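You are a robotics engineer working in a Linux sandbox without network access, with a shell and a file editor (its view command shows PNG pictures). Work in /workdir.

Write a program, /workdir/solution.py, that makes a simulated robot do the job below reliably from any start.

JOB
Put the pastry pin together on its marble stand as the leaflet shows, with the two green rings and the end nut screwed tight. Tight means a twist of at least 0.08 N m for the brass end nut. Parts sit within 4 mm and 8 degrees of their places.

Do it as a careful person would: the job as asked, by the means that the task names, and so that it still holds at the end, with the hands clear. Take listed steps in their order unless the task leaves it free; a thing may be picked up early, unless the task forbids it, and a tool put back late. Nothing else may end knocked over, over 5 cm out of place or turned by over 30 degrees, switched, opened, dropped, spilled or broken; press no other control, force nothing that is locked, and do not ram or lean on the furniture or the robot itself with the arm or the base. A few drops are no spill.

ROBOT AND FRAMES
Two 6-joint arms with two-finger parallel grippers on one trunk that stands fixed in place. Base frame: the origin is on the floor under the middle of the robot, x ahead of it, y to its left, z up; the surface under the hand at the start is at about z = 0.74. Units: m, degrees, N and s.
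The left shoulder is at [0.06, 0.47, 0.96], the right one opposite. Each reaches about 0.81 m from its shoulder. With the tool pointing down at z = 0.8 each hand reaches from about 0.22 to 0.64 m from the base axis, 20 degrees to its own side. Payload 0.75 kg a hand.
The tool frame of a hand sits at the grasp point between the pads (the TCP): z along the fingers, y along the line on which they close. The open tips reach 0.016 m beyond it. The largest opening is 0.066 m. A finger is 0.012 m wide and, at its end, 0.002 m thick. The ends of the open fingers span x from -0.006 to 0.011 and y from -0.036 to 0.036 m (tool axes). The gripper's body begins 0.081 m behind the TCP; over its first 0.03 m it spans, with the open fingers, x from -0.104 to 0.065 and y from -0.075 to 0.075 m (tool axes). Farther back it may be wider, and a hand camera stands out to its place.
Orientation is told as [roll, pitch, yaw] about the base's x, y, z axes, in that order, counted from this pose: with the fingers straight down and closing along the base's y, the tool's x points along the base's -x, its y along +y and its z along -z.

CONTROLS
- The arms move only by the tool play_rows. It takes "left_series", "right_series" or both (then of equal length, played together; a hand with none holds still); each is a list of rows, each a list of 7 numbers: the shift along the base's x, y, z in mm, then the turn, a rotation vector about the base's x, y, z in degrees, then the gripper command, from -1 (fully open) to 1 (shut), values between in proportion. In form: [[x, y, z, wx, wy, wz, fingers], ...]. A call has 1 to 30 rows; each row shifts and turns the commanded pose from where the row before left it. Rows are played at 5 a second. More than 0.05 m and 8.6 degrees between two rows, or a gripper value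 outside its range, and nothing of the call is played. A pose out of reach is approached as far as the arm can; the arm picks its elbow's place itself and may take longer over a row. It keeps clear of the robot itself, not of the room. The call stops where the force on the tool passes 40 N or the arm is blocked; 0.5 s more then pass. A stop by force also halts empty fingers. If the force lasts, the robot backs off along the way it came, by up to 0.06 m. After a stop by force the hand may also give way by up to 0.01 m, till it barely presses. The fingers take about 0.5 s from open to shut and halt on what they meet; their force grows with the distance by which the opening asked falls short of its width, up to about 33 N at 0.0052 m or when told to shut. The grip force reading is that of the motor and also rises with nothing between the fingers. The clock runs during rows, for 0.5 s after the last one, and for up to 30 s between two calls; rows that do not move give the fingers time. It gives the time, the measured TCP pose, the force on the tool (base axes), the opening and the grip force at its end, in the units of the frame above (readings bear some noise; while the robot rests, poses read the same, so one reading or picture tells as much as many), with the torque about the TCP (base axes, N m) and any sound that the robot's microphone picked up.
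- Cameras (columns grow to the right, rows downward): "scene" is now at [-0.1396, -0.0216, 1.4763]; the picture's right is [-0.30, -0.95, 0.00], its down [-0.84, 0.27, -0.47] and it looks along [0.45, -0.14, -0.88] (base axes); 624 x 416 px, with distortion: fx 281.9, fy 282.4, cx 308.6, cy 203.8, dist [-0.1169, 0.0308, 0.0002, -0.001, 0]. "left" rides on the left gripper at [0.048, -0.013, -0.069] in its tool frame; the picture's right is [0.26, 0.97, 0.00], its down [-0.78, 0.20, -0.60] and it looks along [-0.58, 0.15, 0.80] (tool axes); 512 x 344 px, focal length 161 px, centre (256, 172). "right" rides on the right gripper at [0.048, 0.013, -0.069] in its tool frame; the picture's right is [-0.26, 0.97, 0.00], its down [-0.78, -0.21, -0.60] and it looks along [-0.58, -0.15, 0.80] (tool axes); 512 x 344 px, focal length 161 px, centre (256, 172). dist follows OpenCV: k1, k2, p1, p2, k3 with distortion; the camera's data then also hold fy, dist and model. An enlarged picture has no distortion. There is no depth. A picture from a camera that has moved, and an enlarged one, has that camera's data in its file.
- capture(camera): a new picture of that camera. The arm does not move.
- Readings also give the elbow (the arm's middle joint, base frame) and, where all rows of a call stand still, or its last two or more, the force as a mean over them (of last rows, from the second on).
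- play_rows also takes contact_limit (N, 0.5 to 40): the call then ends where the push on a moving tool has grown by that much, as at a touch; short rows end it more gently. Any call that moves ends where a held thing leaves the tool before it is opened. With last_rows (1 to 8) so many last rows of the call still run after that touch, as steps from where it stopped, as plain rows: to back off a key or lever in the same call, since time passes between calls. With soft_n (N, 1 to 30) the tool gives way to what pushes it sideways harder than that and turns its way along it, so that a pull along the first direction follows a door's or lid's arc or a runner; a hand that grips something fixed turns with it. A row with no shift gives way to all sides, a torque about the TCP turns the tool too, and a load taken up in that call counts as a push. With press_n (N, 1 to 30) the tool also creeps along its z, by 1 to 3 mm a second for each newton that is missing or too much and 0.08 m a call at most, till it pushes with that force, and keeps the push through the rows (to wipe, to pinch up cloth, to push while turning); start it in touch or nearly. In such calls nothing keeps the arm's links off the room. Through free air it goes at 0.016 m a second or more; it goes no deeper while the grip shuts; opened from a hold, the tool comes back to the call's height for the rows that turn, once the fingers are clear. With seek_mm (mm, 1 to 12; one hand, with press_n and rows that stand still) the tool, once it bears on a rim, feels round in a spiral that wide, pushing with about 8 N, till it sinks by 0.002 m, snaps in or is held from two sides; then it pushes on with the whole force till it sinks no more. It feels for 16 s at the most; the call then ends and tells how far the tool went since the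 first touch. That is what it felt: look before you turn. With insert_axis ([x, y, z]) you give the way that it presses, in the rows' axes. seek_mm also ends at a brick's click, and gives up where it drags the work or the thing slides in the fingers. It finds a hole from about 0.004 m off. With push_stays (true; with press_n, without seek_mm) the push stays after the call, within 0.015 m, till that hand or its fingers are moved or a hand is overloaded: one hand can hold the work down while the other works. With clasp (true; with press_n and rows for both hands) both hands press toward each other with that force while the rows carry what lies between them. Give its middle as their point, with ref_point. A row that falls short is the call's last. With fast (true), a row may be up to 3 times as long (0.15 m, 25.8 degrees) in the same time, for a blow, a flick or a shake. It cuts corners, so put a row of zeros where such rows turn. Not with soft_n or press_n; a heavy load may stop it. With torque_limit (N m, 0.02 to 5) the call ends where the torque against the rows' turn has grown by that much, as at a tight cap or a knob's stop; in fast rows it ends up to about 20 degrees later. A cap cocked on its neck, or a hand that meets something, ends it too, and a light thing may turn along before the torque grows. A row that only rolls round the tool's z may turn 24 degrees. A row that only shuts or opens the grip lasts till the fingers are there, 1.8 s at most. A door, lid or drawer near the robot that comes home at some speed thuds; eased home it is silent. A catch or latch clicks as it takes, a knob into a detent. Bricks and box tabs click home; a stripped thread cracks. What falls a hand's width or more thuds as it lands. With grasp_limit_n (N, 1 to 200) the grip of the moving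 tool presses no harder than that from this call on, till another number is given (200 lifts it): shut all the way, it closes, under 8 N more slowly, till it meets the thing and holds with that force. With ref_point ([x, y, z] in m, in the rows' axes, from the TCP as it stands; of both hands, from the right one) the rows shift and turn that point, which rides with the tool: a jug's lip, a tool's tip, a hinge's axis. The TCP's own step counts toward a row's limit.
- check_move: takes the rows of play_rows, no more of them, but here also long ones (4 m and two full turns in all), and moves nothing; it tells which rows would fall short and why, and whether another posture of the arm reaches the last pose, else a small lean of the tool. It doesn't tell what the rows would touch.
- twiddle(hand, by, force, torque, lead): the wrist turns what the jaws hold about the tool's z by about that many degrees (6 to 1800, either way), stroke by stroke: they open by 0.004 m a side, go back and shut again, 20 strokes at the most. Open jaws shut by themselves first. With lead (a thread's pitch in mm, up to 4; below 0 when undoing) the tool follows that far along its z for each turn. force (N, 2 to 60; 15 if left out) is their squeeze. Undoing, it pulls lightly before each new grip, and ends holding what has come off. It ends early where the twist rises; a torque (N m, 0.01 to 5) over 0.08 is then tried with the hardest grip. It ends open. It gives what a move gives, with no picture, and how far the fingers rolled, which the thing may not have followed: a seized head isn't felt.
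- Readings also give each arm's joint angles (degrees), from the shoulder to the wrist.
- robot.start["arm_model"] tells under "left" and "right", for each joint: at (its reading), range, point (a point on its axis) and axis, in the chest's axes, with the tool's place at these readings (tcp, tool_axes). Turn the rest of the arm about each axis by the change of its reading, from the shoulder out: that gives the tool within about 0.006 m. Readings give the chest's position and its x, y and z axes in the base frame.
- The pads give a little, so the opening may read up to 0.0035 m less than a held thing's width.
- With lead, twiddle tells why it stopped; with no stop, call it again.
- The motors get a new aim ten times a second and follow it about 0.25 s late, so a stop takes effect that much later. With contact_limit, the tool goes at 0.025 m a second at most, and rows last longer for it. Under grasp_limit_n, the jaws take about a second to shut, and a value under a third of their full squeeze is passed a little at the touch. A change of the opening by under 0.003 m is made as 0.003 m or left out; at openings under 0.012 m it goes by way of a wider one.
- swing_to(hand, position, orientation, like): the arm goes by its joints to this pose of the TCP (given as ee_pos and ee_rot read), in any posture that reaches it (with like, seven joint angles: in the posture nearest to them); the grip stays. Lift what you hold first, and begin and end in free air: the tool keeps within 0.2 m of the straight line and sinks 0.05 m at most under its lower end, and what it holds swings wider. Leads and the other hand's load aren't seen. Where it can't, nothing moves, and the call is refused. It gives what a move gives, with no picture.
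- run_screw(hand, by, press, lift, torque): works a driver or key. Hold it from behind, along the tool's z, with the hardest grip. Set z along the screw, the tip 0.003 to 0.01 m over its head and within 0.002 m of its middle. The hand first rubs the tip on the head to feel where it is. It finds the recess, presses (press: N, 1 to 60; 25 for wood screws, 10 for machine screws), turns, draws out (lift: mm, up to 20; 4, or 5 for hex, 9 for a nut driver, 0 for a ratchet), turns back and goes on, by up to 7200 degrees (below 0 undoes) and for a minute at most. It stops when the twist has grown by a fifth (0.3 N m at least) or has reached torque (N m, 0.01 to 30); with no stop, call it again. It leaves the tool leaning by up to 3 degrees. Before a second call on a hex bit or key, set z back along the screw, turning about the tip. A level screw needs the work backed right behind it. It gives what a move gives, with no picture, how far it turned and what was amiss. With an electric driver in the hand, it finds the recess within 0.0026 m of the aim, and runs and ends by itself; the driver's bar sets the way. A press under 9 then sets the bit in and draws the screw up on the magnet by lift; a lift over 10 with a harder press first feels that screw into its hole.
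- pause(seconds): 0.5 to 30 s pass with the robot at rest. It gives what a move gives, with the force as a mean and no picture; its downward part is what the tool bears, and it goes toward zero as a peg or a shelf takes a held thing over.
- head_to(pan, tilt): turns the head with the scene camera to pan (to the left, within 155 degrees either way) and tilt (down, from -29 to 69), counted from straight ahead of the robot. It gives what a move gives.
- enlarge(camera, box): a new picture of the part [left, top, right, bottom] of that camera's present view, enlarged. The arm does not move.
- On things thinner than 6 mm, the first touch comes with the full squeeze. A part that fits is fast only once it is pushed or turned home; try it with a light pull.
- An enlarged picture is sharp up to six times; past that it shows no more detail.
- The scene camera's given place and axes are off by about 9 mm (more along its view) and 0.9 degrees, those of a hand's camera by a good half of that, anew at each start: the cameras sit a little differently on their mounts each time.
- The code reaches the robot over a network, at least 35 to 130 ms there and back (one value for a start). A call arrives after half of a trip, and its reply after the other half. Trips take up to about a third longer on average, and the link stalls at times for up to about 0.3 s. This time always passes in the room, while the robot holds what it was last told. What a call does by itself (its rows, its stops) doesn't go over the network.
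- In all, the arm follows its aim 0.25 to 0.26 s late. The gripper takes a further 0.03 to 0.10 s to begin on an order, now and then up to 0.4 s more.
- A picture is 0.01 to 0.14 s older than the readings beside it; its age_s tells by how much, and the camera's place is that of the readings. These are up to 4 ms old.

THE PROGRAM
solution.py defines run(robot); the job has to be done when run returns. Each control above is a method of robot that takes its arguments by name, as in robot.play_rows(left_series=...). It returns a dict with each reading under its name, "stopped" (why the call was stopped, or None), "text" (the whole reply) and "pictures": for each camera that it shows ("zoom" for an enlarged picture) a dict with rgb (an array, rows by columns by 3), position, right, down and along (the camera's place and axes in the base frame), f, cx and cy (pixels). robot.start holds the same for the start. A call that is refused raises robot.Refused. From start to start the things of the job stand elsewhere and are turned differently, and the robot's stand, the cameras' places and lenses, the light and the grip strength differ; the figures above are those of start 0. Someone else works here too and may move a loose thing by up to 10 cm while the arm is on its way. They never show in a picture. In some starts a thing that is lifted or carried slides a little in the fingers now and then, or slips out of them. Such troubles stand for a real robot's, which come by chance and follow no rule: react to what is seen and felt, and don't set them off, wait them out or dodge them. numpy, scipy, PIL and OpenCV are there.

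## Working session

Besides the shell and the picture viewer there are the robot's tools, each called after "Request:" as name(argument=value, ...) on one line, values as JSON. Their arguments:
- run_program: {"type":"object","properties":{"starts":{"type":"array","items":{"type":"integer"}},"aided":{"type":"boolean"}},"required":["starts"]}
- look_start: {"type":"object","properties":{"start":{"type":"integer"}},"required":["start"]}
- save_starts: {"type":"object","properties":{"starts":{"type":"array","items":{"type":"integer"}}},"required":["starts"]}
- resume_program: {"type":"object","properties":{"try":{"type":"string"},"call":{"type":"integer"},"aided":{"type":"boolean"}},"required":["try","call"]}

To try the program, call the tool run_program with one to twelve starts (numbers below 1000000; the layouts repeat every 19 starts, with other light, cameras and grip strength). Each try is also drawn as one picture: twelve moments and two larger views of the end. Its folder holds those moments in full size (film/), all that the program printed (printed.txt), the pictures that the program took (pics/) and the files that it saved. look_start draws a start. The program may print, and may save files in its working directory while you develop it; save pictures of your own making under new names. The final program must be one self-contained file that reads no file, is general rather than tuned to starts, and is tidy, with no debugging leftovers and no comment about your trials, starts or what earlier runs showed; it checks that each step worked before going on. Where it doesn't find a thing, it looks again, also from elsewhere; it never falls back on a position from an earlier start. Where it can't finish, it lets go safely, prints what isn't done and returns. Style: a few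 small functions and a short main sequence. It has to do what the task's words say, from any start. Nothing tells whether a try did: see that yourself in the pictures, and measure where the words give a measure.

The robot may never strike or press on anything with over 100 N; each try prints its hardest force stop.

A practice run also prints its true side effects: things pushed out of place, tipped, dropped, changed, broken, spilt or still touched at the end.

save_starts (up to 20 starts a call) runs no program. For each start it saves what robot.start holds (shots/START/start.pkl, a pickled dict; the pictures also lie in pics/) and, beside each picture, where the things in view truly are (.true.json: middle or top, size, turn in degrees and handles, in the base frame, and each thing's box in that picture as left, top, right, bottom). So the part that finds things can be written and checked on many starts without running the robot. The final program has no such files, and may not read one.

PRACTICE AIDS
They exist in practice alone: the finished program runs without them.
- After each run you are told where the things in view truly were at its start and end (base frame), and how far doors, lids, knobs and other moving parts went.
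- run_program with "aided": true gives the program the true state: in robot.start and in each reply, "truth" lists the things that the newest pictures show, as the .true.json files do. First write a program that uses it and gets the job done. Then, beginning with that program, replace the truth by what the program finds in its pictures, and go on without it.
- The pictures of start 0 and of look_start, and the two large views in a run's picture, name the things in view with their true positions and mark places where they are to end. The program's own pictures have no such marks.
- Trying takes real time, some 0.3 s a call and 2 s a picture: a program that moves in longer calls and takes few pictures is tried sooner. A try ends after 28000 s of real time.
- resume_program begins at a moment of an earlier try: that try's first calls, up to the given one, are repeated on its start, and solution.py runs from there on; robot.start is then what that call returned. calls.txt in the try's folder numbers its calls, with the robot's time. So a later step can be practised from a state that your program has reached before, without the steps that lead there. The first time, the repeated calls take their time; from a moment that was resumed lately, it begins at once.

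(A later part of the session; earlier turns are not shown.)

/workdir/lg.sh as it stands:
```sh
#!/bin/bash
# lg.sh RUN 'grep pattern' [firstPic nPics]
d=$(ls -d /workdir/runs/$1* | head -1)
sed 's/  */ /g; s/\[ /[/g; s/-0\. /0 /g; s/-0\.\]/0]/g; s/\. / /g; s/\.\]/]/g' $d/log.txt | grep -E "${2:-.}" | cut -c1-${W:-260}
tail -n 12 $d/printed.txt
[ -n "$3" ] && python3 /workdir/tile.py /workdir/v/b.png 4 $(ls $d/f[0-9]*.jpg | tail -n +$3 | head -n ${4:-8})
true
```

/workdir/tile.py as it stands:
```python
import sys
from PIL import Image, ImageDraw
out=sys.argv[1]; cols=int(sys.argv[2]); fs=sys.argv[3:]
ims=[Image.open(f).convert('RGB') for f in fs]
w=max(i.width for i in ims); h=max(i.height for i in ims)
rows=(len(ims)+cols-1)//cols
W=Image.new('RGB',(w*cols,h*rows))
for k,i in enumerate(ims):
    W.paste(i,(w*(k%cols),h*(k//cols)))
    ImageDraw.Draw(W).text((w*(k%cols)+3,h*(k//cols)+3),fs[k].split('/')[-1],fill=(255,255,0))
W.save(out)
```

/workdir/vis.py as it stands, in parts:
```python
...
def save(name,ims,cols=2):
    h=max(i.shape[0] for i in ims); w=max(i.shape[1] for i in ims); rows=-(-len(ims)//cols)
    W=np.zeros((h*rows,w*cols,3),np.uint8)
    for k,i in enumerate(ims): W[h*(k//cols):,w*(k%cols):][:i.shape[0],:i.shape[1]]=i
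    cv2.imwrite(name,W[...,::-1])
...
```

```bash
cd /workdir && ./lg.sh 051_start125 'STEP|TROUB|search|TRUE|HEAD' | sed -n '/DROP/,$p' | head -24; ./lg.sh 051_start127 'STEP|TROUB|search|TRUE|HEAD' | sed -n '/DROP/,$p' | head -10;  ./lg.sh 051_start104 'STEP|TROUB|search|TRUE|HEAD|COURSE|fingers|settle|left axle|right axle' | sed -n '/DROP/,$p' | head -40; ./lg.sh 051_start111 'STEP|TROUB|search|TRUE|COURSE|handle\[' | sed -n '/DROP/,$p' | head -30
```

```text
[105] STEP DROP barrel [453 -13 823]
[106] TROUBLE dropped on purpose @ follow < travel < lay_barrel < run < run < <module>
[116] search scene stand True [542.2 -17.68 739.98] [0.02 1 0 ]
[116] search scene barrel True [434.38 -10.93 792.2 ] [0.02 1 -0.01]
[116] HEAD
[117] TRUE [0.473, -0.015, 0.762] 89.0 | barrel [55 1 5] t90 | green [-22 -46 -149] t0 | green [161 -46 -298] t0 | axle [154 -24 -26] t90 | loose [145 -15 210] t0 | brass [161 -41 358] t0
[117] STEP lay the barrel on the stand real 291s
[128] TROUBLE the right hand does not see the stand @ see_pin < lay_barrel < run < run < <module> < _run_code
[142] search scene stand True [548.67 -17.98 740.04] [0.03 1 0 ]
[142] search scene barrel True [435.41 -11.25 792.93] [0.02 1 0 ]
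[142] HEAD
[143] TRUE [0.473, -0.015, 0.762] 89.0 | barrel [55 1 4] t90 | green [-22 -46 -149] t0 | green [161 -46 -298] t0 | axle [154 -24 -26] t90 | loose [145 -15 210] t0 | brass [161 -41 358] t0
[143] STEP lay the barrel on the stand real 373s
[157] TROUBLE the right hand does not see the stand @ see_pin < lay_barrel < run < run < <module> < _run_code
[171] search scene stand False [548.67 -17.98 740.04] [0.03 1 0 ]
[172] search left stand False [548.67 -17.98 740.04] [0.03 1 0 ]
[173] search right stand False [548.67 -17.98 740.04] [0.03 1 0 ]
[173] TROUBLE the stand is not found @ find < refresh < run < run < <module> < _run_code
[177] search scene stand True [547.39 -18.24 740.03] [0.03 1 0 ]
[177] search scene barrel True [434.54 -8.85 792.29] [0.02 1 -0.01]
[177] HEAD
[178] TRUE [0.473, -0.015, 0.762] 89.0 | barrel [55 1 7] t90 | green [-22 -46 -149] t0 | green [161 -46 -298] t0 | axle [154 -24 -26] t90 | loose [145 -15 210] t0 | brass [161 -41 358] t0
[178] STEP lay the barrel on the stand real 473s
[193] TROUBLE the right hand does not see the stand @ see_pin < lay_barrel < run < run < <module> < _run_code
[111] STEP DROP green ring [556 99 834]
[112] TROUBLE dropped on purpose @ follow < travel < line_up < fit_ring < run < run
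[126] search scene green ring False [557.02 97.19 893.66] [-0.17 0.99 0 ]
[127] search left green ring False [557.02 97.19 893.66] [-0.17 0.99 0 ]
[128] search right green ring False [557.02 97.19 893.66] [-0.17 0.99 0 ]
[128] TROUBLE the green ring is not found @ find < refresh < run < run < <module> < _run_code
[132] search scene green ring False [557.02 97.19 893.66] [-0.17 0.99 0 ]
[133] search left green ring False [557.02 97.19 893.66] [-0.17 0.99 0 ]
[134] search right green ring False [557.02 97.19 893.66] [-0.17 0.99 0 ]
[134] TROUBLE the green ring is not found @ find < refresh < run < run < <module> < _run_code
[236] STEP DROP axle [545 -367 829]
[237] TROUBLE dropped on purpose @ follow < travel < line_up < insert_axle < fit_axle < run
[249] search scene axle True [610.73 84.14 760.99] [-0.03 1 0.07]
[250] HEAD | barrel [0.4 -0.1 -4.2] | green ring [-0.4 -1 81.7] | green ring [0.4 -1.4 -88.7]
[251] TRUE [0.516, -0.008, 0.762] 94.0 | barrel [-1 0 -4] t90 | green [-1 -1 -88] t90 | green [-1 -1 81] t90 | axle [16 -777 -465] t93 | loose [134 -15 264] t0 | brass [84 -41 215] t0
[251] STEP fit the axle real 538s
[252] COURSE right pin cost 1.0 spin 290 pen 0.0
[254] COURSE right pin cost 1.0 spin 290 pen 0.0
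[256] COURSE right pin cost 1.1 spin 290 pen 0.0
[257] COURSE right axle cost inf spin 0 pen 0.0
[257] TROUBLE the right hand cannot reach the axle @ at < at < grasp < pick < fetch < insert_axle
[264] search scene axle True [613.72 -89.08 766.07] [-0.03 -1 0 ]
[265] HEAD | barrel [0.9 0.5 -4.4] | green ring [0.1 -0.3 81.8] | green ring [0.7 -0.8 -88.6]
[266] TRUE [0.516, -0.008, 0.762] 94.0 | barrel [-1 0 -4] t90 | green [-1 -1 -88] t90 | green [-1 -1 81] t90 | axle [16 -777 -465] t93 | loose [134 -15 264] t0 | brass [84 -41 215] t0
[266] STEP fit the axle real 587s
[267] COURSE right pin cost 1.0 spin 290 pen 0.0
[269] COURSE right pin cost 1.0 spin 290 pen 0.0
[271] COURSE right pin cost 5.2 spin 270 pen 4.0
[272] COURSE right axle cost 116.9 spin 290 pen 4.0
[280] settle right [-6.8 3.9 -3.3]0.7 [-6.5 7.2 0 ]0.8 [-4.1 7.5 1 ]0.8 [-3.1 4 -1.2]0.3 [-0.6 -2 -2.6]0.4 [-0.6 -1.5 -1.6]0.4
[289] settle right [-3.1 -5.2 -7.7]1.1 [-3.1 -4.9 -7 ]1.3 [-2.2 -2.9 -5.4]0.8 [-1.6 -0.2 -4.1]0.7 [-1.9 -0.1 -3.2]0.9 [-1.2 -0.1 -2.8]0.2 [-1.7 0.2 -2.3]0.4 [-0.5 -0.1 -1.7]0.3
[290] fingers right 0 -> 0.0 23.5
[290] TROUBLE the right hand has not got the axle @ shut < grasp < pick < fetch < insert_axle < fit_axle
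[300] search scene stand True [526.45 -2.04 740 ] [0.14 0.99 0 ]
[300] search scene axle True [615.74 58.76 760.44] [-0.02 1 0.04]
[301] search scene green ring True [527.06 -135.55 744.49] [0 0 1]
[301] search scene green ring True [556.79 144.17 744.49] [0 0 1]
[301] HEAD | barrel [0.3 -0.1 -10.8]
[302] TRUE [0.511, -0.012, 0.762] 81.0 | barrel [0 0 -10] t90 | green [-20 -46 -132] t180 | green [-8 -46 149] t0 | axle [-93 -777 -452] t93 | loose [186 -15 232] t0 | brass [126 -41 196] t0
[302] STEP centre the barrel real 681s
[303] COURSE right barrel cost 1.2 spin 70 pen 0
[307] settle right [-0.1 1.5 1.3]0.4
[311] settle right [-0.5 0.4 2.4]0.3 [0.7 1.5 5.3]0.4 [-0.4 -0.5 0.4]0.2
[312] fingers right 0 -> 47.5 30.6
[324] HEAD | barrel [0 -0.4 -0.6]
[325] TRUE [0.511, -0.012, 0.762] 81.0 | barrel [0 0 0] t90 | green [-20 -46 -132] t180 | green [-8 -46 149] t0 | axle [-93 -777 -452] t93 | loose [186 -15 232] t0 | brass [126 -41 196] t0
[325] STEP fit the left ring real 710s
[326] COURSE left green ring cost 2.1 spin 270 pen 0
[329] settle left [0 -1.5 0.2]0.5
[334] settle left [-0.1 -1.4 -1.2]0.5 [0.1 -1.7 0.2]0.2 [-0.1 -1.7 0.1]0.2 [-0.7 -1 0.2]0.2
[280] STEP DROP loose handle [474 283 853]
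[281] TROUBLE dropped on purpose @ follow < travel < line_up < fit_handle < run < run
[296] search scene loose handle True [490.77 261.09 759.16] [-0.66 0.74 -0.14]
[298] TRUE [0.511, 0.004, 0.762] 88.0 | barrel [0 0 3] t90 | green [0 -1 -82] t90 | green [1 -1 88] t90 | axle [0 -1 8] t90 | loose [62 -34 282] t96 | brass [128 -41 160] t0
[298] STEP fit the loose handle real 625s
[299] COURSE right axle cost 1.3 spin 250 pen 0
[310] COURSE left rod cost 1.4 spin 280 pen 0
[311] COURSE left loose handle cost 35.8 spin 280 pen 0
[314] f066 left 0.33 left[0.1 0.1 0.1 0 0 0 ] handle[-1.9 -2.8 -0.6 0.7 0.9 0.9]
[314] TROUBLE the loose handle is not where it was @ grasp < pick < fetch < fit_handle < run < run
[329] search scene loose handle True [543.45 -85 759.68] [0.07 -0.99 -0.1 ]
[331] TRUE [0.511, 0.004, 0.762] 88.0 | barrel [0 0 3] t90 | green [0 -1 -82] t90 | green [1 -1 88] t90 | axle [0 -1 8] t90 | loose [62 -34 282] t96 | brass [128 -41 160] t0
[331] STEP fit the loose handle real 689s
[332] COURSE right axle cost 1.3 spin 260 pen 0
[339] COURSE left rod cost 1.4 spin 270 pen 0
[340] COURSE left loose handle cost inf spin 0 pen 0
[340] TROUBLE the left hand cannot reach the loose handle @ at < at < grasp < pick < fetch < fit_handle
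[350] search scene loose handle True [543.16 -85 759.65] [0.06 -0.99 -0.1 ]
[352] TRUE [0.511, 0.004, 0.762] 88.0 | barrel [0 0 3] t90 | green [0 -1 -82] t90 | green [1 -1 88] t90 | axle [0 -1 8] t90 | loose [62 -34 282] t96 | brass [128 -41 160] t0
[352] STEP fit the loose handle real 728s
[353] COURSE right axle cost 1.3 spin 260 pen 0
[360] COURSE left rod cost 1.4 spin 280 pen 0
[361] COURSE left loose handle cost inf spin 0 pen 0
[361] TROUBLE the left hand cannot reach the loose handle @ at < at < grasp < pick < fetch < fit_handle
[371] search scene loose handle True [543.07 -89.05 759.32] [0.07 -0.99 -0.11]
[373] TRUE [0.511, 0.004, 0.762] 88.0 | barrel [0 0 3] t90 | green [0 -1 -82] t90 | green [1 -1 88] t90 | axle [0 -1 8] t90 | loose [62 -34 282] t96 | brass [128 -41 160] t0
[373] STEP fit the loose handle real 766s
[374] COURSE right axle cost 1.3 spin 260 pen 0
[383] COURSE left rod cost 1.4 spin 280 pen 0
[384] COURSE left loose handle cost inf spin 0 pen 0
```

```bash
cd /workdir && ls runs/051_start125/pics | tail -5; ls runs/051_start125/film; for r in 125 127 104 111 135; do ls runs/051_start$r/pics/*zoom* | wc -l; done
```

```text
372_zoom.png
374_zoom.json
374_zoom.png
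382_zoom.json
382_zoom.png
00_0s.png
01_42s.png
02_96s.png
03_130s.png
04_176s.png
05_221s.png
06_350s.png
07_482s.png
08_540s.png
09_628s.png
10_725s.png
11_838s.png
164
146
274
264
218
```

```bash
cd /workdir && for r in 033_start13 036_start26 045_start25 049_start23 050_start122 050_start127; do echo == $r; W=230 ./lg.sh $r 'STOPPED|TROUBLE.*left the tool|TRUE|DROP' | grep -A2 -B1 STOPPED | grep -v "STOPPED\|^--" | sed 's/the left arm was stopped.*@//; s/the right arm was stopped.*@//'; done
```

```text
== 033_start13
[44] TRUE [0.568, -0.005, 0.762] 99.0 | barrel [94 -9 55] t90 | green [8 -46 118] t0 | green [114 -46 -197] t0 | axle [169 -24 15] t90 | loose [77 -15 255] t0 | brass [167 -41 264] t0
[54] TROUBLE  play < follow < travel < put_down < move_aside < run
[63] TRUE [0.568, -0.005, 0.762] 99.0 | barrel [94 -9 55] t90 | green [8 -46 118] t0 | green [114 -46 -197] t0 | axle [169 -24 15] t90 | loose [12 -34 272] t96 | brass [167 -41 264] t0
== 036_start26
[122] TRUE [0.449, -0.035, 0.762] 90.0 | barrel [0 0 2] t90 | green [22 -46 -125] t0 | green [117 -46 -235] t0 | axle [153 -24 -7] t90 | loose [130 -15 290] t0 | brass [143 -41 366] t0
[181] TROUBLE  play < follow < travel < go_home < withdraw < hands_home
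[192] TRUE [0.449, -0.035, 0.762] 90.0 | barrel [0 0 -1] t90 | green [22 -46 -125] t0 | green [16 -41 266] t10 | axle [153 -24 -7] t90 | loose [126 -15 294] t0 | brass [143 -41 366] t0
[423] TRUE [0.449, -0.035, 0.762] 90.0 | barrel [0 0 1] t90 | green [1 -1 -85] t90 | green [-1 -1 85] t90 | axle [0 -1 6] t90 | loose [-1 -2 126] t90 | brass [143 -41 366] t0
[615] TROUBLE  play < follow < swing < turn < cturn < fit_nut
[633] TRUE [0.449, -0.035, 0.762] 90.0 | barrel [0 0 -2] t90 | green [1 -1 -86] t90 | green [0 -1 83] t90 | axle [0 -1 2] t90 | loose [-1 -2 123] t90 | brass [-1 -1 167] t90
== 045_start25
[333] TRUE [0.525, -0.062, 0.762] 92.0 | barrel [0 0 1] t90 | green [1 -1 -84] t90 | green [0 -1 86] t90 | axle [0 -1 5] t90 | loose [0 -2 126] t90 | brass [72 -41 202] t0
[375] TROUBLE  play < follow < travel < go_home < withdraw < hands_home
[399] TRUE [0.525, -0.062, 0.762] 90.0 | barrel [0 1 26] t88 | green [-1 5 -59] t88 | green [0 -3 112] t88 | axle [0 0 31] t92 | loose [0 -6 154] t92 | brass [0 -7 203] t92
== 049_start23
[496] TRUE [0.529, -0.12, 0.762] 91.0 | barrel [0 0 2] t90 | green [0 -1 -83] t90 | green [-1 -1 87] t90 | axle [0 -1 7] t90 | loose [0 -2 128] t90 | brass [210 217 596] t34
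[691] TRUE [0.53, -0.12, 0.762] 88.0 | barrel [0 0 -1] t90 | green [0 -1 -86] t90 | green [0 -1 83] t90 | axle [0 -1 3] t90 | loose [0 -2 124] t90 | brass [0 -1 168] t90
[771] TRUE [0.53, -0.12, 0.762] 88.0 | barrel [0 0 -4] t90 | green [0 -1 -90] t90 | green [0 -1 80] t90 | axle [0 -1 1] t90 | loose [0 -2 121] t90 | brass [0 -1 166] t90
== 050_start122
[84] STEP DROP barrel [411 -15 815]
[90] TROUBLE  play < follow < follow < travel < go_home < withdraw
[100] TRUE [0.469, -0.029, 0.762] 117.0 | barrel [112 -26 -74] t90 | green [-38 -46 121] t0 | green [187 -46 -165] t0 | axle [163 -24 71] t90 | loose [-20 -15 448] t0 | brass [14 -41 355] t0
[176] TRUE [0.469, -0.029, 0.762] 117.0 | barrel [0 0 1] t90 | green [0 -1 86] t90 | green [187 -46 -165] t0 | axle [163 -24 71] t90 | loose [-20 -15 448] t0 | brass [14 -41 355] t0
[217] TROUBLE  play < follow < follow < travel < go_home < withdraw
[229] TRUE [0.469, -0.029, 0.762] 117.0 | barrel [0 0 2] t90 | green [0 -1 86] t90 | green [311 -786 -324] t0 | axle [163 -24 71] t90 | loose [-20 -15 448] t0 | brass [14 -41 355] t0
== 050_start127
[123] TRUE [0.568, -0.005, 0.762] 99.0 | barrel [0 0 -4] t90 | green [14 -46 102] t0 | green [114 -46 -197] t0 | axle [170 -24 16] t90 | loose [100 -15 417] t0 | brass [167 -41 264] t0
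[135] TROUBLE  play < follow < follow < travel < fit_ring < run
[147] TRUE no stand
[170] TRUE [0.568, -0.005, 0.762] 99.0 | barrel [0 0 -6] t90 | green [26 -46 103] t180 | green [114 -46 -197] t0 | axle [166 -24 9] t90 | loose [100 -15 417] t0 | brass [167 -41 264] t0
[186] TRUE [0.568, -0.005, 0.762] 99.0 | barrel [0 0 -6] t90 | green [19 -46 102] t180 | green [114 -46 -197] t0 | axle [162 -24 8] t90 | loose [100 -15 417] t0 | brass [167 -41 264] t0
[208] TRUE [0.581, -0.01, 0.762] 85.0 | barrel [-1 0 -6] t90 | green [-13 -46 93] t180 | green [77 -46 -214] t0 | axle [159 -24 -33] t90 | loose [211 -15 384] t0 | brass [239 -41 220] t0
[219] TROUBLE  play < follow < follow < travel < fit_ring < run
[231] TRUE [0.581, -0.01, 0.762] 85.0 | barrel [12 9 -12] t99 | green [-4 -46 96] t180 | green [77 -46 -214] t0 | axle [159 -24 -33] t90 | loose [211 -15 384] t0 | brass [239 -41 220] t0
```

```bash
cd /workdir && python3 tile.py v/b.png 3 runs/051_start111/f066.jpg runs/051_start130/f104.jpg runs/051_start130/f100.jpg runs/051_start125/film/06_350s.png runs/051_start127/film/11*.png runs/051_start135/film/11*.png; ./lg.sh 051_start135 'STEP|TROUB|COURSE|search' | sed -n 8,60p; cat runs/04[5-9]_*/log.txt | grep COURSE | awk '{for(i=1;i<=NF;i++) if($i=="cost") print $(i+1), $3,$4,$5}' | sort -rn | head -30 | tr '\n' ';'
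```

```text
[12] search scene green ring True [304.32 -381.42 744.49] [0 0 1]
[13] STEP calibrate the left arm real 86s
[30] STEP calibrate the right arm real 120s
[47] STEP move the loose handle aside real 150s
[48] COURSE left loose handle cost 1.2 spin 190 pen 0
[57] COURSE left table cost 1.2 spin 130 pen 0
[70] search scene loose handle True [324.15 133.93 739.99] [0 0 1]
[71] STEP move the end nut aside real 184s
[72] COURSE left end nut cost 6.8 spin 280 pen 0
[80] COURSE left table cost 3.1 spin 190 pen 0
[92] search scene end nut True [380.39 92.06 740 ] [0 0 1]
[93] STEP lay the barrel on the stand real 216s
[93] COURSE right stand cost 1.0 spin 70 pen 0
[94] COURSE right barrel cost 1.0 spin 80 pen 0
[124] STEP fit the left ring real 262s
[125] COURSE right green ring cost 1.2 spin 120 pen 0
[150] COURSE left pin cost 9.4 spin 270 pen 0
[152] COURSE right barrel cost 1.2 spin 240 pen 0.0
[189] STEP fit the right ring real 387s
[190] COURSE right green ring cost 1.6 spin 70 pen 0
[197] COURSE right pin cost 3.6 spin 310 pen 0
[200] COURSE left barrel cost 1.4 spin 260 pen 0.0
[215] TROUBLE the green ring is not seen in line with its seat @ check_seated < check_seated < fit_ring < run < run < <module>
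[223] COURSE right table cost 0.7 spin 210 pen 0
[234] search scene green ring True [355.37 -375.64 744.49] [0 0 1]
[236] STEP fit the right ring real 484s
[237] COURSE right green ring cost 0.7 spin 210 pen 0
[246] COURSE right pin cost 3.4 spin 310 pen 0
[249] COURSE left barrel cost 1.4 spin 260 pen 0.0
[285] STEP fit the axle real 575s
[286] COURSE right pin cost 0.9 spin 280 pen 0.0
[288] COURSE right pin cost 1.0 spin 270 pen 0.0
[290] COURSE right pin cost 1.0 spin 270 pen 0.0
[291] COURSE right axle cost 1.2 spin 260 pen 0.0
[303] COURSE left barrel cost 1.4 spin 260 pen 0.0
[331] COURSE right axle cost 1.3 spin 240 pen 0
[358] STEP fit the loose handle real 712s
[359] COURSE right axle cost 1.4 spin 250 pen 0
[366] COURSE left rod cost 1.5 spin 270 pen 0
[367] COURSE left loose handle cost 1.2 spin 270 pen 0
[405] STEP screw the nut tight real 820s
[406] COURSE right axle cost 1.4 spin 250 pen 0
[419] COURSE left rod cost 3.4 spin 280 pen 0
[420] COURSE left end nut cost 3.3 spin 0 pen 0
[429] STEP DROP end nut [449 64 814]
[430] TROUBLE dropped on purpose @ follow < travel < line_up < start_nut < fit_nut < run
[446] search scene end nut True [437.36 50.22 740 ] [0 0 1]
[448] STEP screw the nut tight real 919s
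[449] COURSE right axle cost 1.4 spin 250 pen 0
[465] COURSE left rod cost 2.2 spin 280 pen 0
[466] COURSE left end nut cost 1.6 spin 0 pen 0
[602] STEP None real 1642s
While trying to fit the right ring: the green ring is not seen in line with its seat.
16.5 left loose handle;16.4 left rod cost;16.3 left rod cost;14.2 left green ring;12.8 left green ring;12.1 right green ring;11.5 right green ring;11.2 right green ring;10.7 right green ring;10.7 right axle cost;10.3 right axle cost;9.8 right axle cost;9.8 right axle cost;9.7 right axle cost;9.4 right pin cost;9.2 right pin cost;9.1 left pin cost;8.6 right pin cost;8.1 left end nut;8.0 right pin cost;8.0 left pin cost;7.9 right pin cost;7.9 right pin cost;7.8 right pin cost;7.7 right pin cost;7.7 right pin cost;7.6 right pin cost;7.6 left pin cost;7.6 left pin cost;7.6 left end nut;
```

View /workdir/v/b.png

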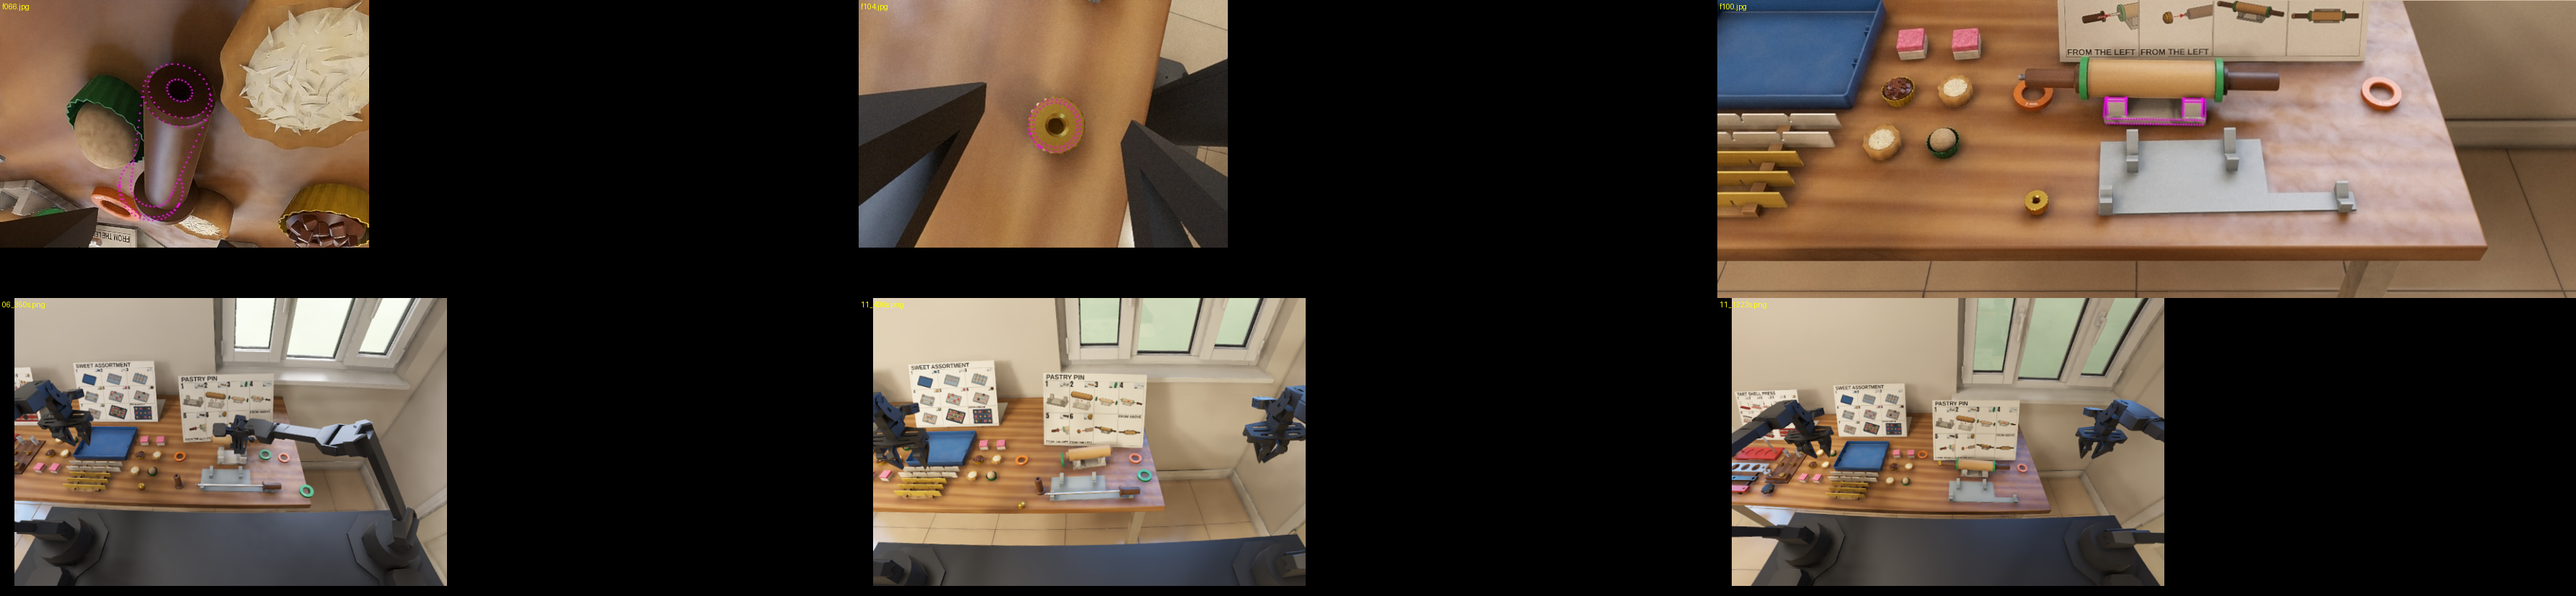

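```bash
cd /workdir && python3 tile.py v/b.png 3 $(grep "scene.*stand\[" runs/051_start135/log.txt | grep -v "barrel\[" | awk '{print "runs/051_start135/"$2".jpg"}' | uniq | sed -n '4,12p'); grep "scene.*stand\[" runs/051_start135/log.txt | grep -v "barrel\[" | awk '{print $1,$2}' | uniq | sed -n '4,12p' | tr '\n' ' '
```

```text
[44] f015 [46] f016 [70] f019 [92] f022 [122] f027 [187] f038 [234] f046 [283] f054 [356] f068 
```

View /workdir/v/b.png

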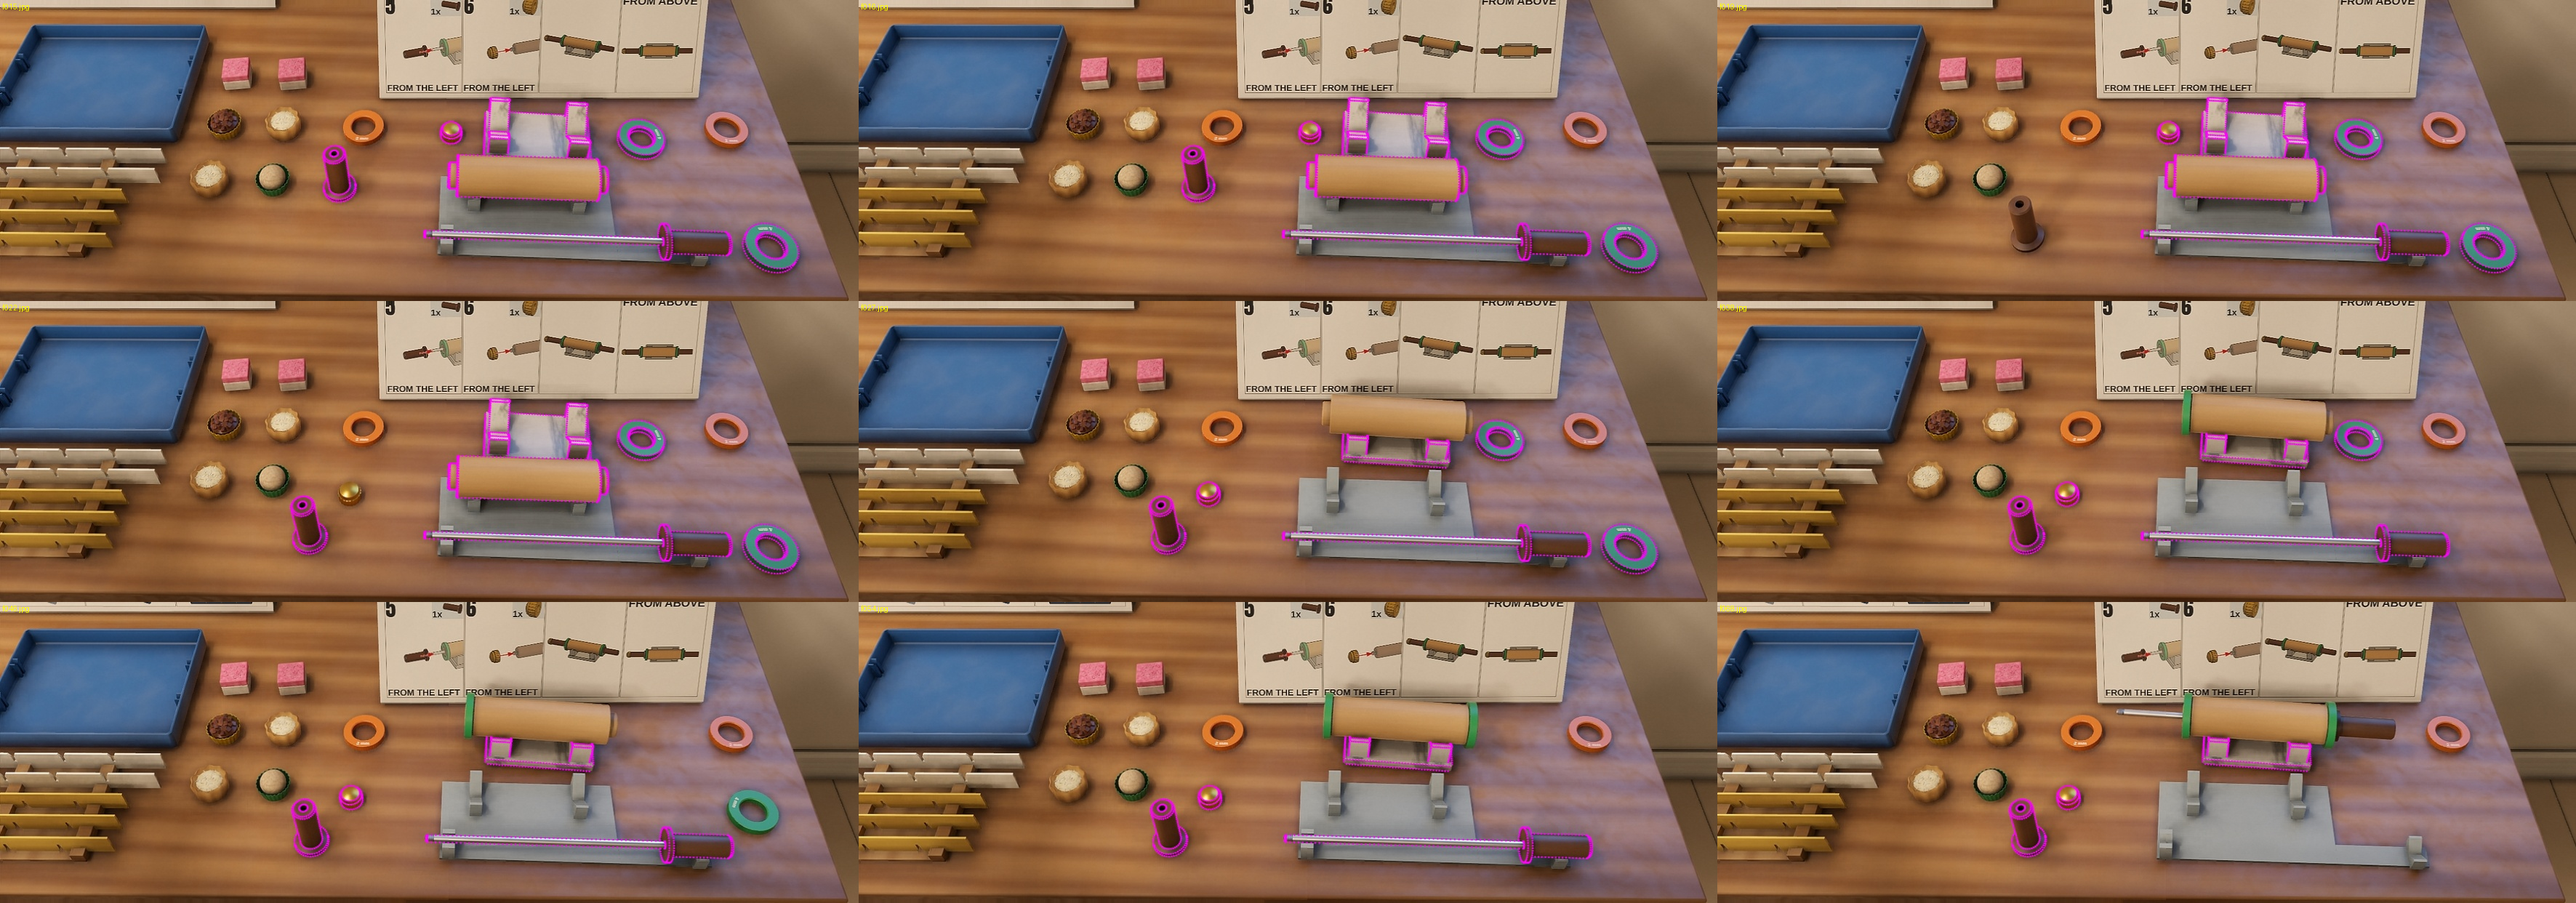

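```bash
cd /workdir && python3 tile.py v/b.png 3 $(grep "scene.*stand\[" runs/051_start135/log.txt | grep -v "barrel\[" | awk '{print "runs/051_start135/"$2".jpg"}' | uniq | sed -n '13,18p') $(awk '/^\[4(2[0-9]|6[6-9]|7[0-9])\] f/{print "runs/051_start135/"$2".jpg"}' runs/051_start135/log.txt | uniq); awk '/^\[4(6[6-9]|7[0-9]|8[0-3])\]/' runs/051_start135/log.txt | cut -c1-200
```

```text
[466] COURSE left end nut cost 1.6 spin 0 pen 0
[469] f087 left 0.73 left[-0.   0.   0.1  0.   0.  -0. ] nd nut[ 1.6 -1.8 -0.  -0.  -0.  -0. ]
[470] settle left [-0.4  1.4 -0.2]0.4
[471] f088 left 0.48 left[ 0.  0. -0.  0.  0.  0.] nd nut[-0.5  0.   0.  -0.  -0.  -0. ]
[473] settle left [-0.6 -1.3 -0.1]0.1 [-0.8 -0.3 -0. ]0.5
[474] fingers left 0 -> 25.2 30.0
[477] f089 left 0.75 nd nut[-0.   0.7  0.1 -0.   0.5 -0. ]
[477] f089 left 0.78 left[-0.1 -0.3  0.3 -0.  -0.   0.1] stand[ 0.1  0.4  0.   0.   0.  -0.3] barrel[-0.2 -0.1  0.2  0.1 -0.2 -0. ] axle[ 0. -0.  0.  0.  0. -0.] handle[-0.3 -0.2  0.4  0.  -0.1 -0. ] 
[478] settle left [2.  1.4 0.2]0.5
[479] f090 left 0.71 nd nut[-0.2  0.   0.  -0.  -0.3 -0. ]
[479] f090 left 0.75 left[-0.1 -0.   0.   0.   0.  -0. ] stand[ 0.2  0.   0.   0.   0.  -0. ] barrel[-0.1 -0.   0.   0.  -0.   0. ] axle[ 0. -0.  0.  0.  0. -0.] handle[-0.  -0.1  0.1  0.  -0.   0. ] 
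[481] settle left [-0.  -0.9  0.8]0.1 [ 0.2 -0.2  0.5]0.1
[482] f091 scene 0.91 scene[ 0.2 -0.3  0.3  0.1  0.  -0.1]
[482] f091 scene 0.89 barrel[ 0.7  0.5 -0.1  0.1 -0.2 -0. ]
[482] f091 scene 0.83 axle[ 0.  -0.1  0.3  0.   0.1 -0. ]
[482] f091 scene 0.67 handle[ 0.3 -0.3 -0.5  0.2 -0.1 -0. ]
[482] f091 scene 0.95 n ring[ 0.  -0.  -0.4 -0.   0.1  0. ]
[482] f091 scene 0.97 n ring[-0.1  0.1  0.4 -0.1  0.3 -0. ]
[482] f091 scene 0.7 nd nut[ 0.9 -0.  -1.4 -0.  -0.1 -0. ]
[482] ERR  end nut [-0.7  0.5 -0.3] tilt 90 90.3
[482] SEATED end nut [-0.3 -0.5  5.7]
[483] ADVANCE end nut [-0.3 -0.5  5.7] -3.5 moved [ 0.1 -6.9 -0.3]Traceback (most recent call last):
  File "/workdir/tile.py", line 4, in <module>
    ims=[Image.open(f).convert('RGB') for f in fs]
         ~~~~~~~~~~^^^
    fp = builtins.open(filename, "rb")
FileNotFoundError: [Errno 2] No such file or directory: 'runs/051_start135/fingers.jpg'
```

View /workdir/v/b.png

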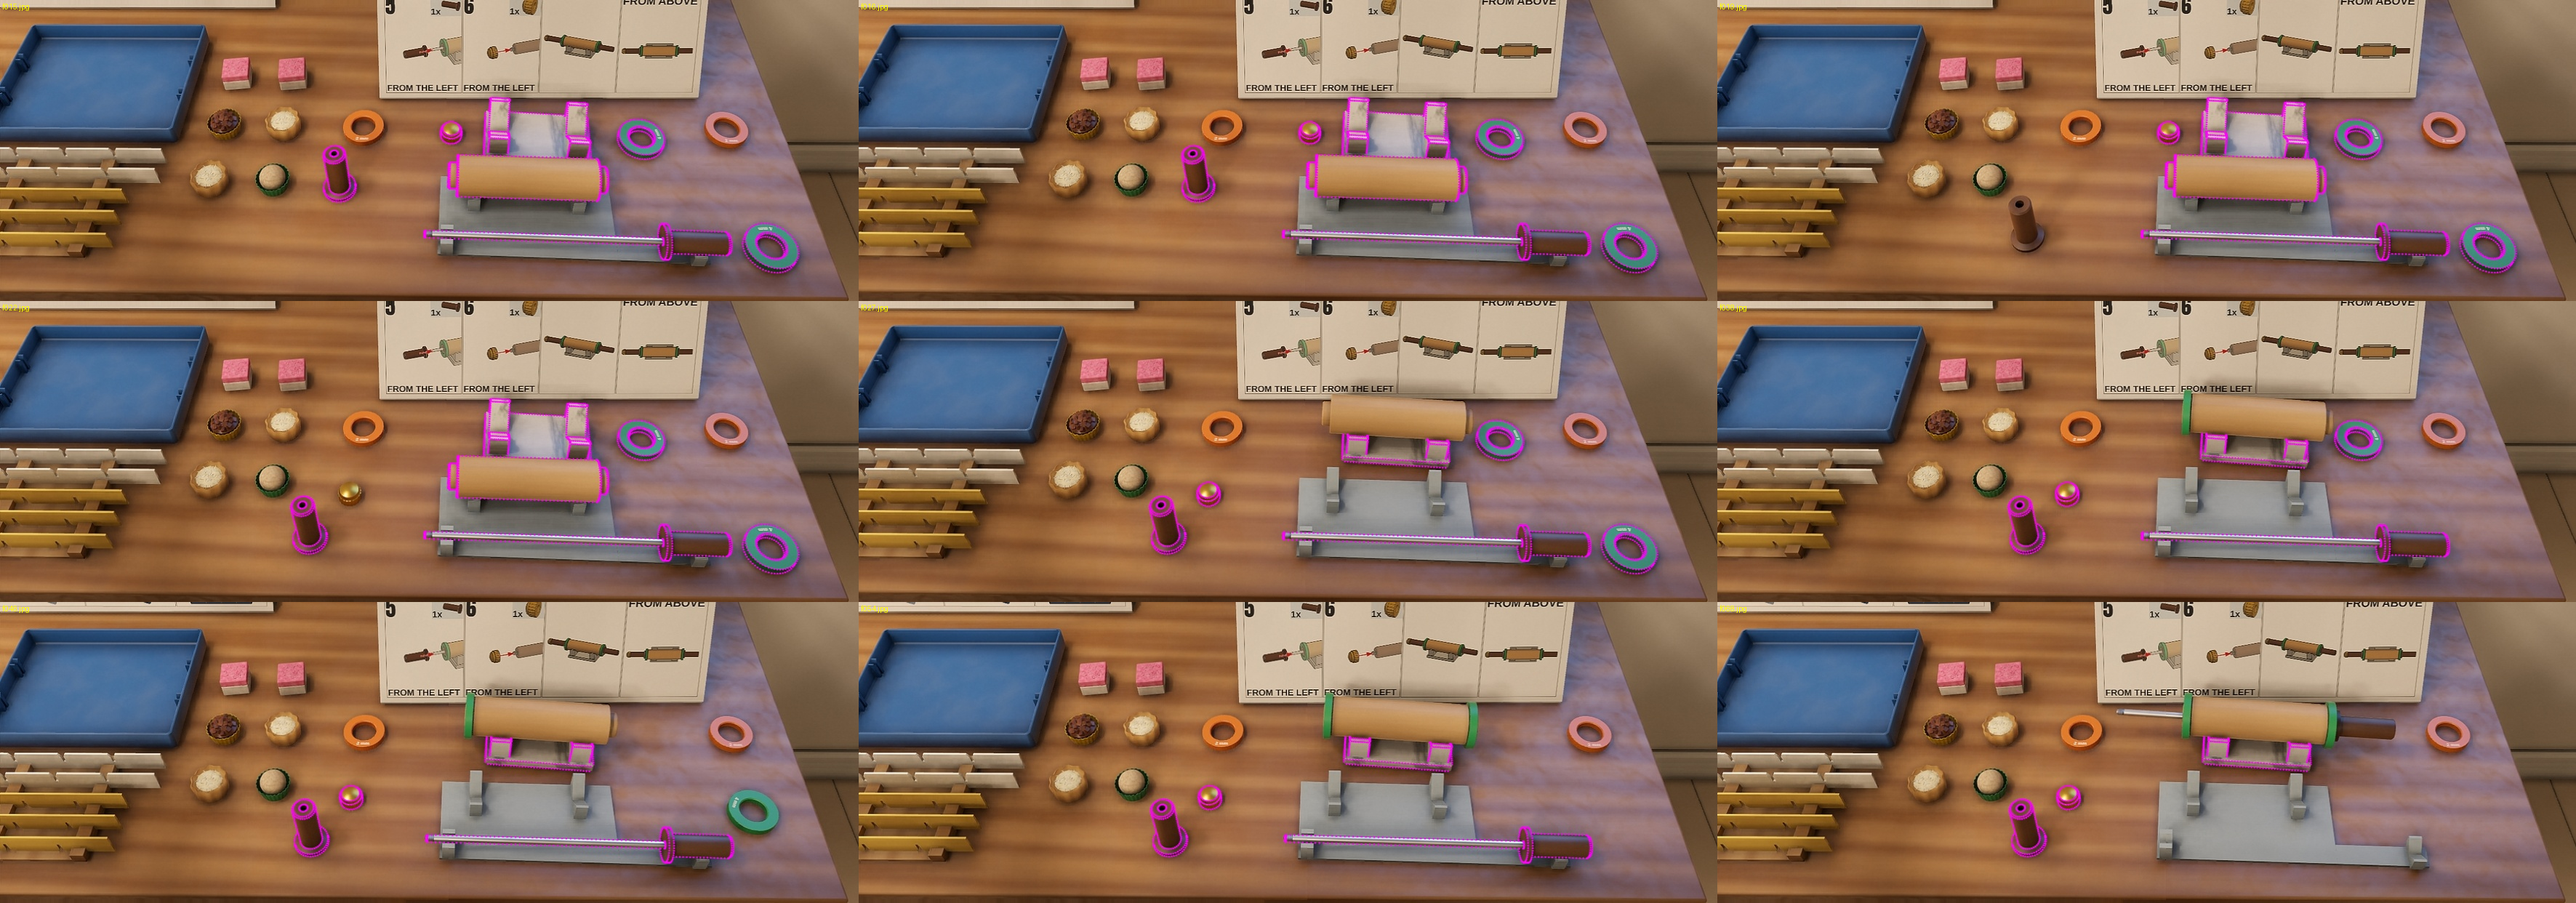

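```bash
cd /workdir && cat tile.py | head -20; python3 tile.py v/b.png 2 $(grep "scene.*stand\[" runs/051_start135/log.txt | grep -v "barrel\[" | awk '{print "runs/051_start135/"$2".jpg"}' | uniq | sed -n '13,15p') runs/051_start135/f087.jpg && python3 -c "
from PIL import Image
i=Image.open('v/b.png'); i.thumbnail((1300,900)); i.save('v/b.png')"
```

```text
import sys
from PIL import Image, ImageDraw
out=sys.argv[1]; cols=int(sys.argv[2]); fs=sys.argv[3:]
ims=[Image.open(f).convert('RGB') for f in fs]
w=max(i.width for i in ims); h=max(i.height for i in ims)
rows=(len(ims)+cols-1)//cols
W=Image.new('RGB',(w*cols,h*rows))
for k,i in enumerate(ims):
    W.paste(i,(w*(k%cols),h*(k//cols)))
    ImageDraw.Draw(W).text((w*(k%cols)+3,h*(k//cols)+3),fs[k].split('/')[-1],fill=(255,255,0))
W.save(out)
```

View /workdir/v/b.png

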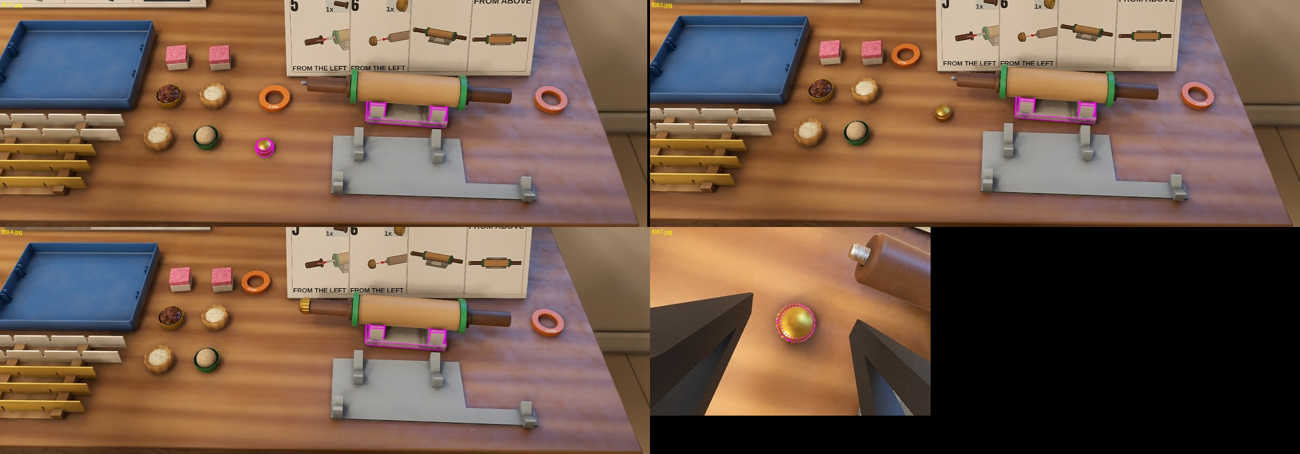

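```bash
cd /workdir && sed -n '418,447p' runs/051_start135/calls.txt | cut -c1-150; sed -n '/^42[0-9] \|^43[0-9] \|^44[0-3] /,+1p' runs/051_start135/raw.txt | grep -o "^[0-9]* [a-z_]* {'[a-z_]*': .\{4\}\|left_ee_pos: [^|]*| left_ee_rot: [^|]*| left_ft_force: [^|]*" | paste - - | cut -c1-200 | head -40
```

```text
418 763.2 s play_rows
419 764.0 s play_rows
420 765.4 s play_rows
421 772.1 s play_rows
422 775.7 s play_rows
423 775.8 s enlarge
424 777.7 s play_rows
425 777.8 s enlarge
426 779.9 s play_rows
427 781.3 s play_rows
428 783.7 s play_rows
429 789.0 s play_rows
430 792.4 s play_rows
431 793.6 s head_to
432 793.7 s capture
433 794.5 s play_rows
434 795.3 s play_rows
435 796.1 s play_rows
436 797.9 s play_rows
437 798.7 s play_rows
438 800.1 s play_rows
439 806.9 s play_rows
440 807.8 s swing_to
441 809.9 s play_rows
442 816.6 s play_rows
443 817.8 s play_rows
444 818.6 s swing_to
445 818.7 s enlarge
446 818.9 s enlarge
447 819.8 s enlarge
420 play_rows {'left_series': (3, 	left_ee_pos: [0.3158, 0.4697, 1.0174] | left_ee_rot: [0.1, -1.2, -0.1] | left_ft_force: [0.0, 0.4, 0.8] 
421 play_rows {'left_series': (30,	left_ee_pos: [0.348, 0.2257, 0.8689] | left_ee_rot: [15.5, 26.6, -118.4] | left_ft_force: [-4.2, 6.9, 0.5] 
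422 play_rows {'left_series': (15,	left_ee_pos: [0.3606, 0.1182, 0.798] | left_ee_rot: [-4.9, 34.9, 171.7] | left_ft_force: [-3.4, 7.6, 3.3] 
423 enlarge {'camera': 'lef	424 play_rows {'left_series': (6, 
left_ee_pos: [0.3633, 0.1178, 0.7762] | left_ee_rot: [-4.5, 34.9, 171.4] | left_ft_force: [-3.4, 6.7, 4.7] 	425 enlarge {'camera': 'lef
426 play_rows {'left_series': (6, 	left_ee_pos: [0.3616, 0.1171, 0.7548] | left_ee_rot: [-4.7, 34.6, 171.7] | left_ft_force: [-3.5, 6.5, 5.4] 
427 play_rows {'left_series': (3, 	left_ee_pos: [0.3612, 0.1156, 0.7545] | left_ee_rot: [-4.3, 34.5, 171.8] | left_ft_force: [-4.1, 7.0, 2.0] 
428 play_rows {'left_series': (8, 	left_ee_pos: [0.3594, 0.1171, 0.7921] | left_ee_rot: [-4.7, 33.9, 171.7] | left_ft_force: [3.7, -6.0, -6.9] 
429 play_rows {'left_series': (23,	left_ee_pos: [0.4461, 0.1031, 0.8253] | left_ee_rot: [-2.2, -20.6, -118.0] | left_ft_force: [-10.2, 7.2, 1.1] 
430 play_rows {'left_series': (9, 	left_ee_pos: [0.4467, 0.1009, 0.8728] | left_ee_rot: [-3.4, -20.8, -117.7] | left_ft_force: [4.1, -2.5, -3.6] 
431 head_to {'pan': 0, '	left_ee_pos: [0.4469, 0.1009, 0.8732] | left_ee_rot: [-3.4, -20.8, -117.7] | left_ft_force: [3.1, -2.7, -4.4] 
432 capture {'camera': 'sce	433 play_rows {'left_series': (1, 
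left_ee_pos: [0.4492, 0.0995, 0.8835] | left_ee_rot: [-2.2, -20.8, -118.3] | left_ft_force: [1.1, -1.0, -3.9] 	434 play_rows {'right_series': (1, 
left_ee_pos: [0.4495, 0.0995, 0.8839] | left_ee_rot: [-2.1, -20.8, -118.3] | left_ft_force: [1.7, -1.2, -4.0] 	435 play_rows {'left_series': (1, 
left_ee_pos: [0.4518, 0.0984, 0.8935] | left_ee_rot: [-0.9, -20.8, -118.8] | left_ft_force: [0.0, 0.0, -5.0] 	436 play_rows {'left_series': (3, 
left_ee_pos: [0.4528, 0.098, 0.8958] | left_ee_rot: [-0.3, -20.9, -119.0] | left_ft_force: [6.8, -6.0, -3.1] 	437 play_rows {'right_series': (1, 
left_ee_pos: [0.4529, 0.098, 0.8961] | left_ee_rot: [-0.3, -20.9, -119.0] | left_ft_force: [7.6, -5.8, -2.3] 	438 play_rows {'right_series': (3, 
left_ee_pos: [0.453, 0.098, 0.8965] | left_ee_rot: [-0.2, -20.9, -119.0] | left_ft_force: [7.6, -5.5, -2.9] 	439 play_rows {'left_series': (30,
left_ee_pos: [0.3185, 0.4689, 1.0479] | left_ee_rot: [3.0, -3.2, -1.2] | left_ft_force: [6.9, -0.8, 2.9] 	440 swing_to {'hand': 'lef
left_ee_pos: [0.3171, 0.4691, 1.021] | left_ee_rot: [0.3, -1.8, -0.2] | left_ft_force: [1.1, -1.7, 3.6] 	441 play_rows {'right_series': (8, 
left_ee_pos: [0.317, 0.469, 1.0206] | left_ee_rot: [0.3, -1.8, -0.2] | left_ft_force: [1.4, -0.9, 2.8] 	442 play_rows {'right_series': (30,
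left_ee_pos: [0.3164, 0.4691, 1.0192] | left_ee_rot: [0.2, -1.6, -0.2] | left_ft_force: [0.0, -0.9, 2.3] 	443 play_rows {'right_series': (3, 
left_ee_pos: [0.3164, 0.4692, 1.0191] | left_ee_rot: [0.2, -1.6, -0.2] | left_ft_force: [0.7, -0.8, 1.3] 	
```

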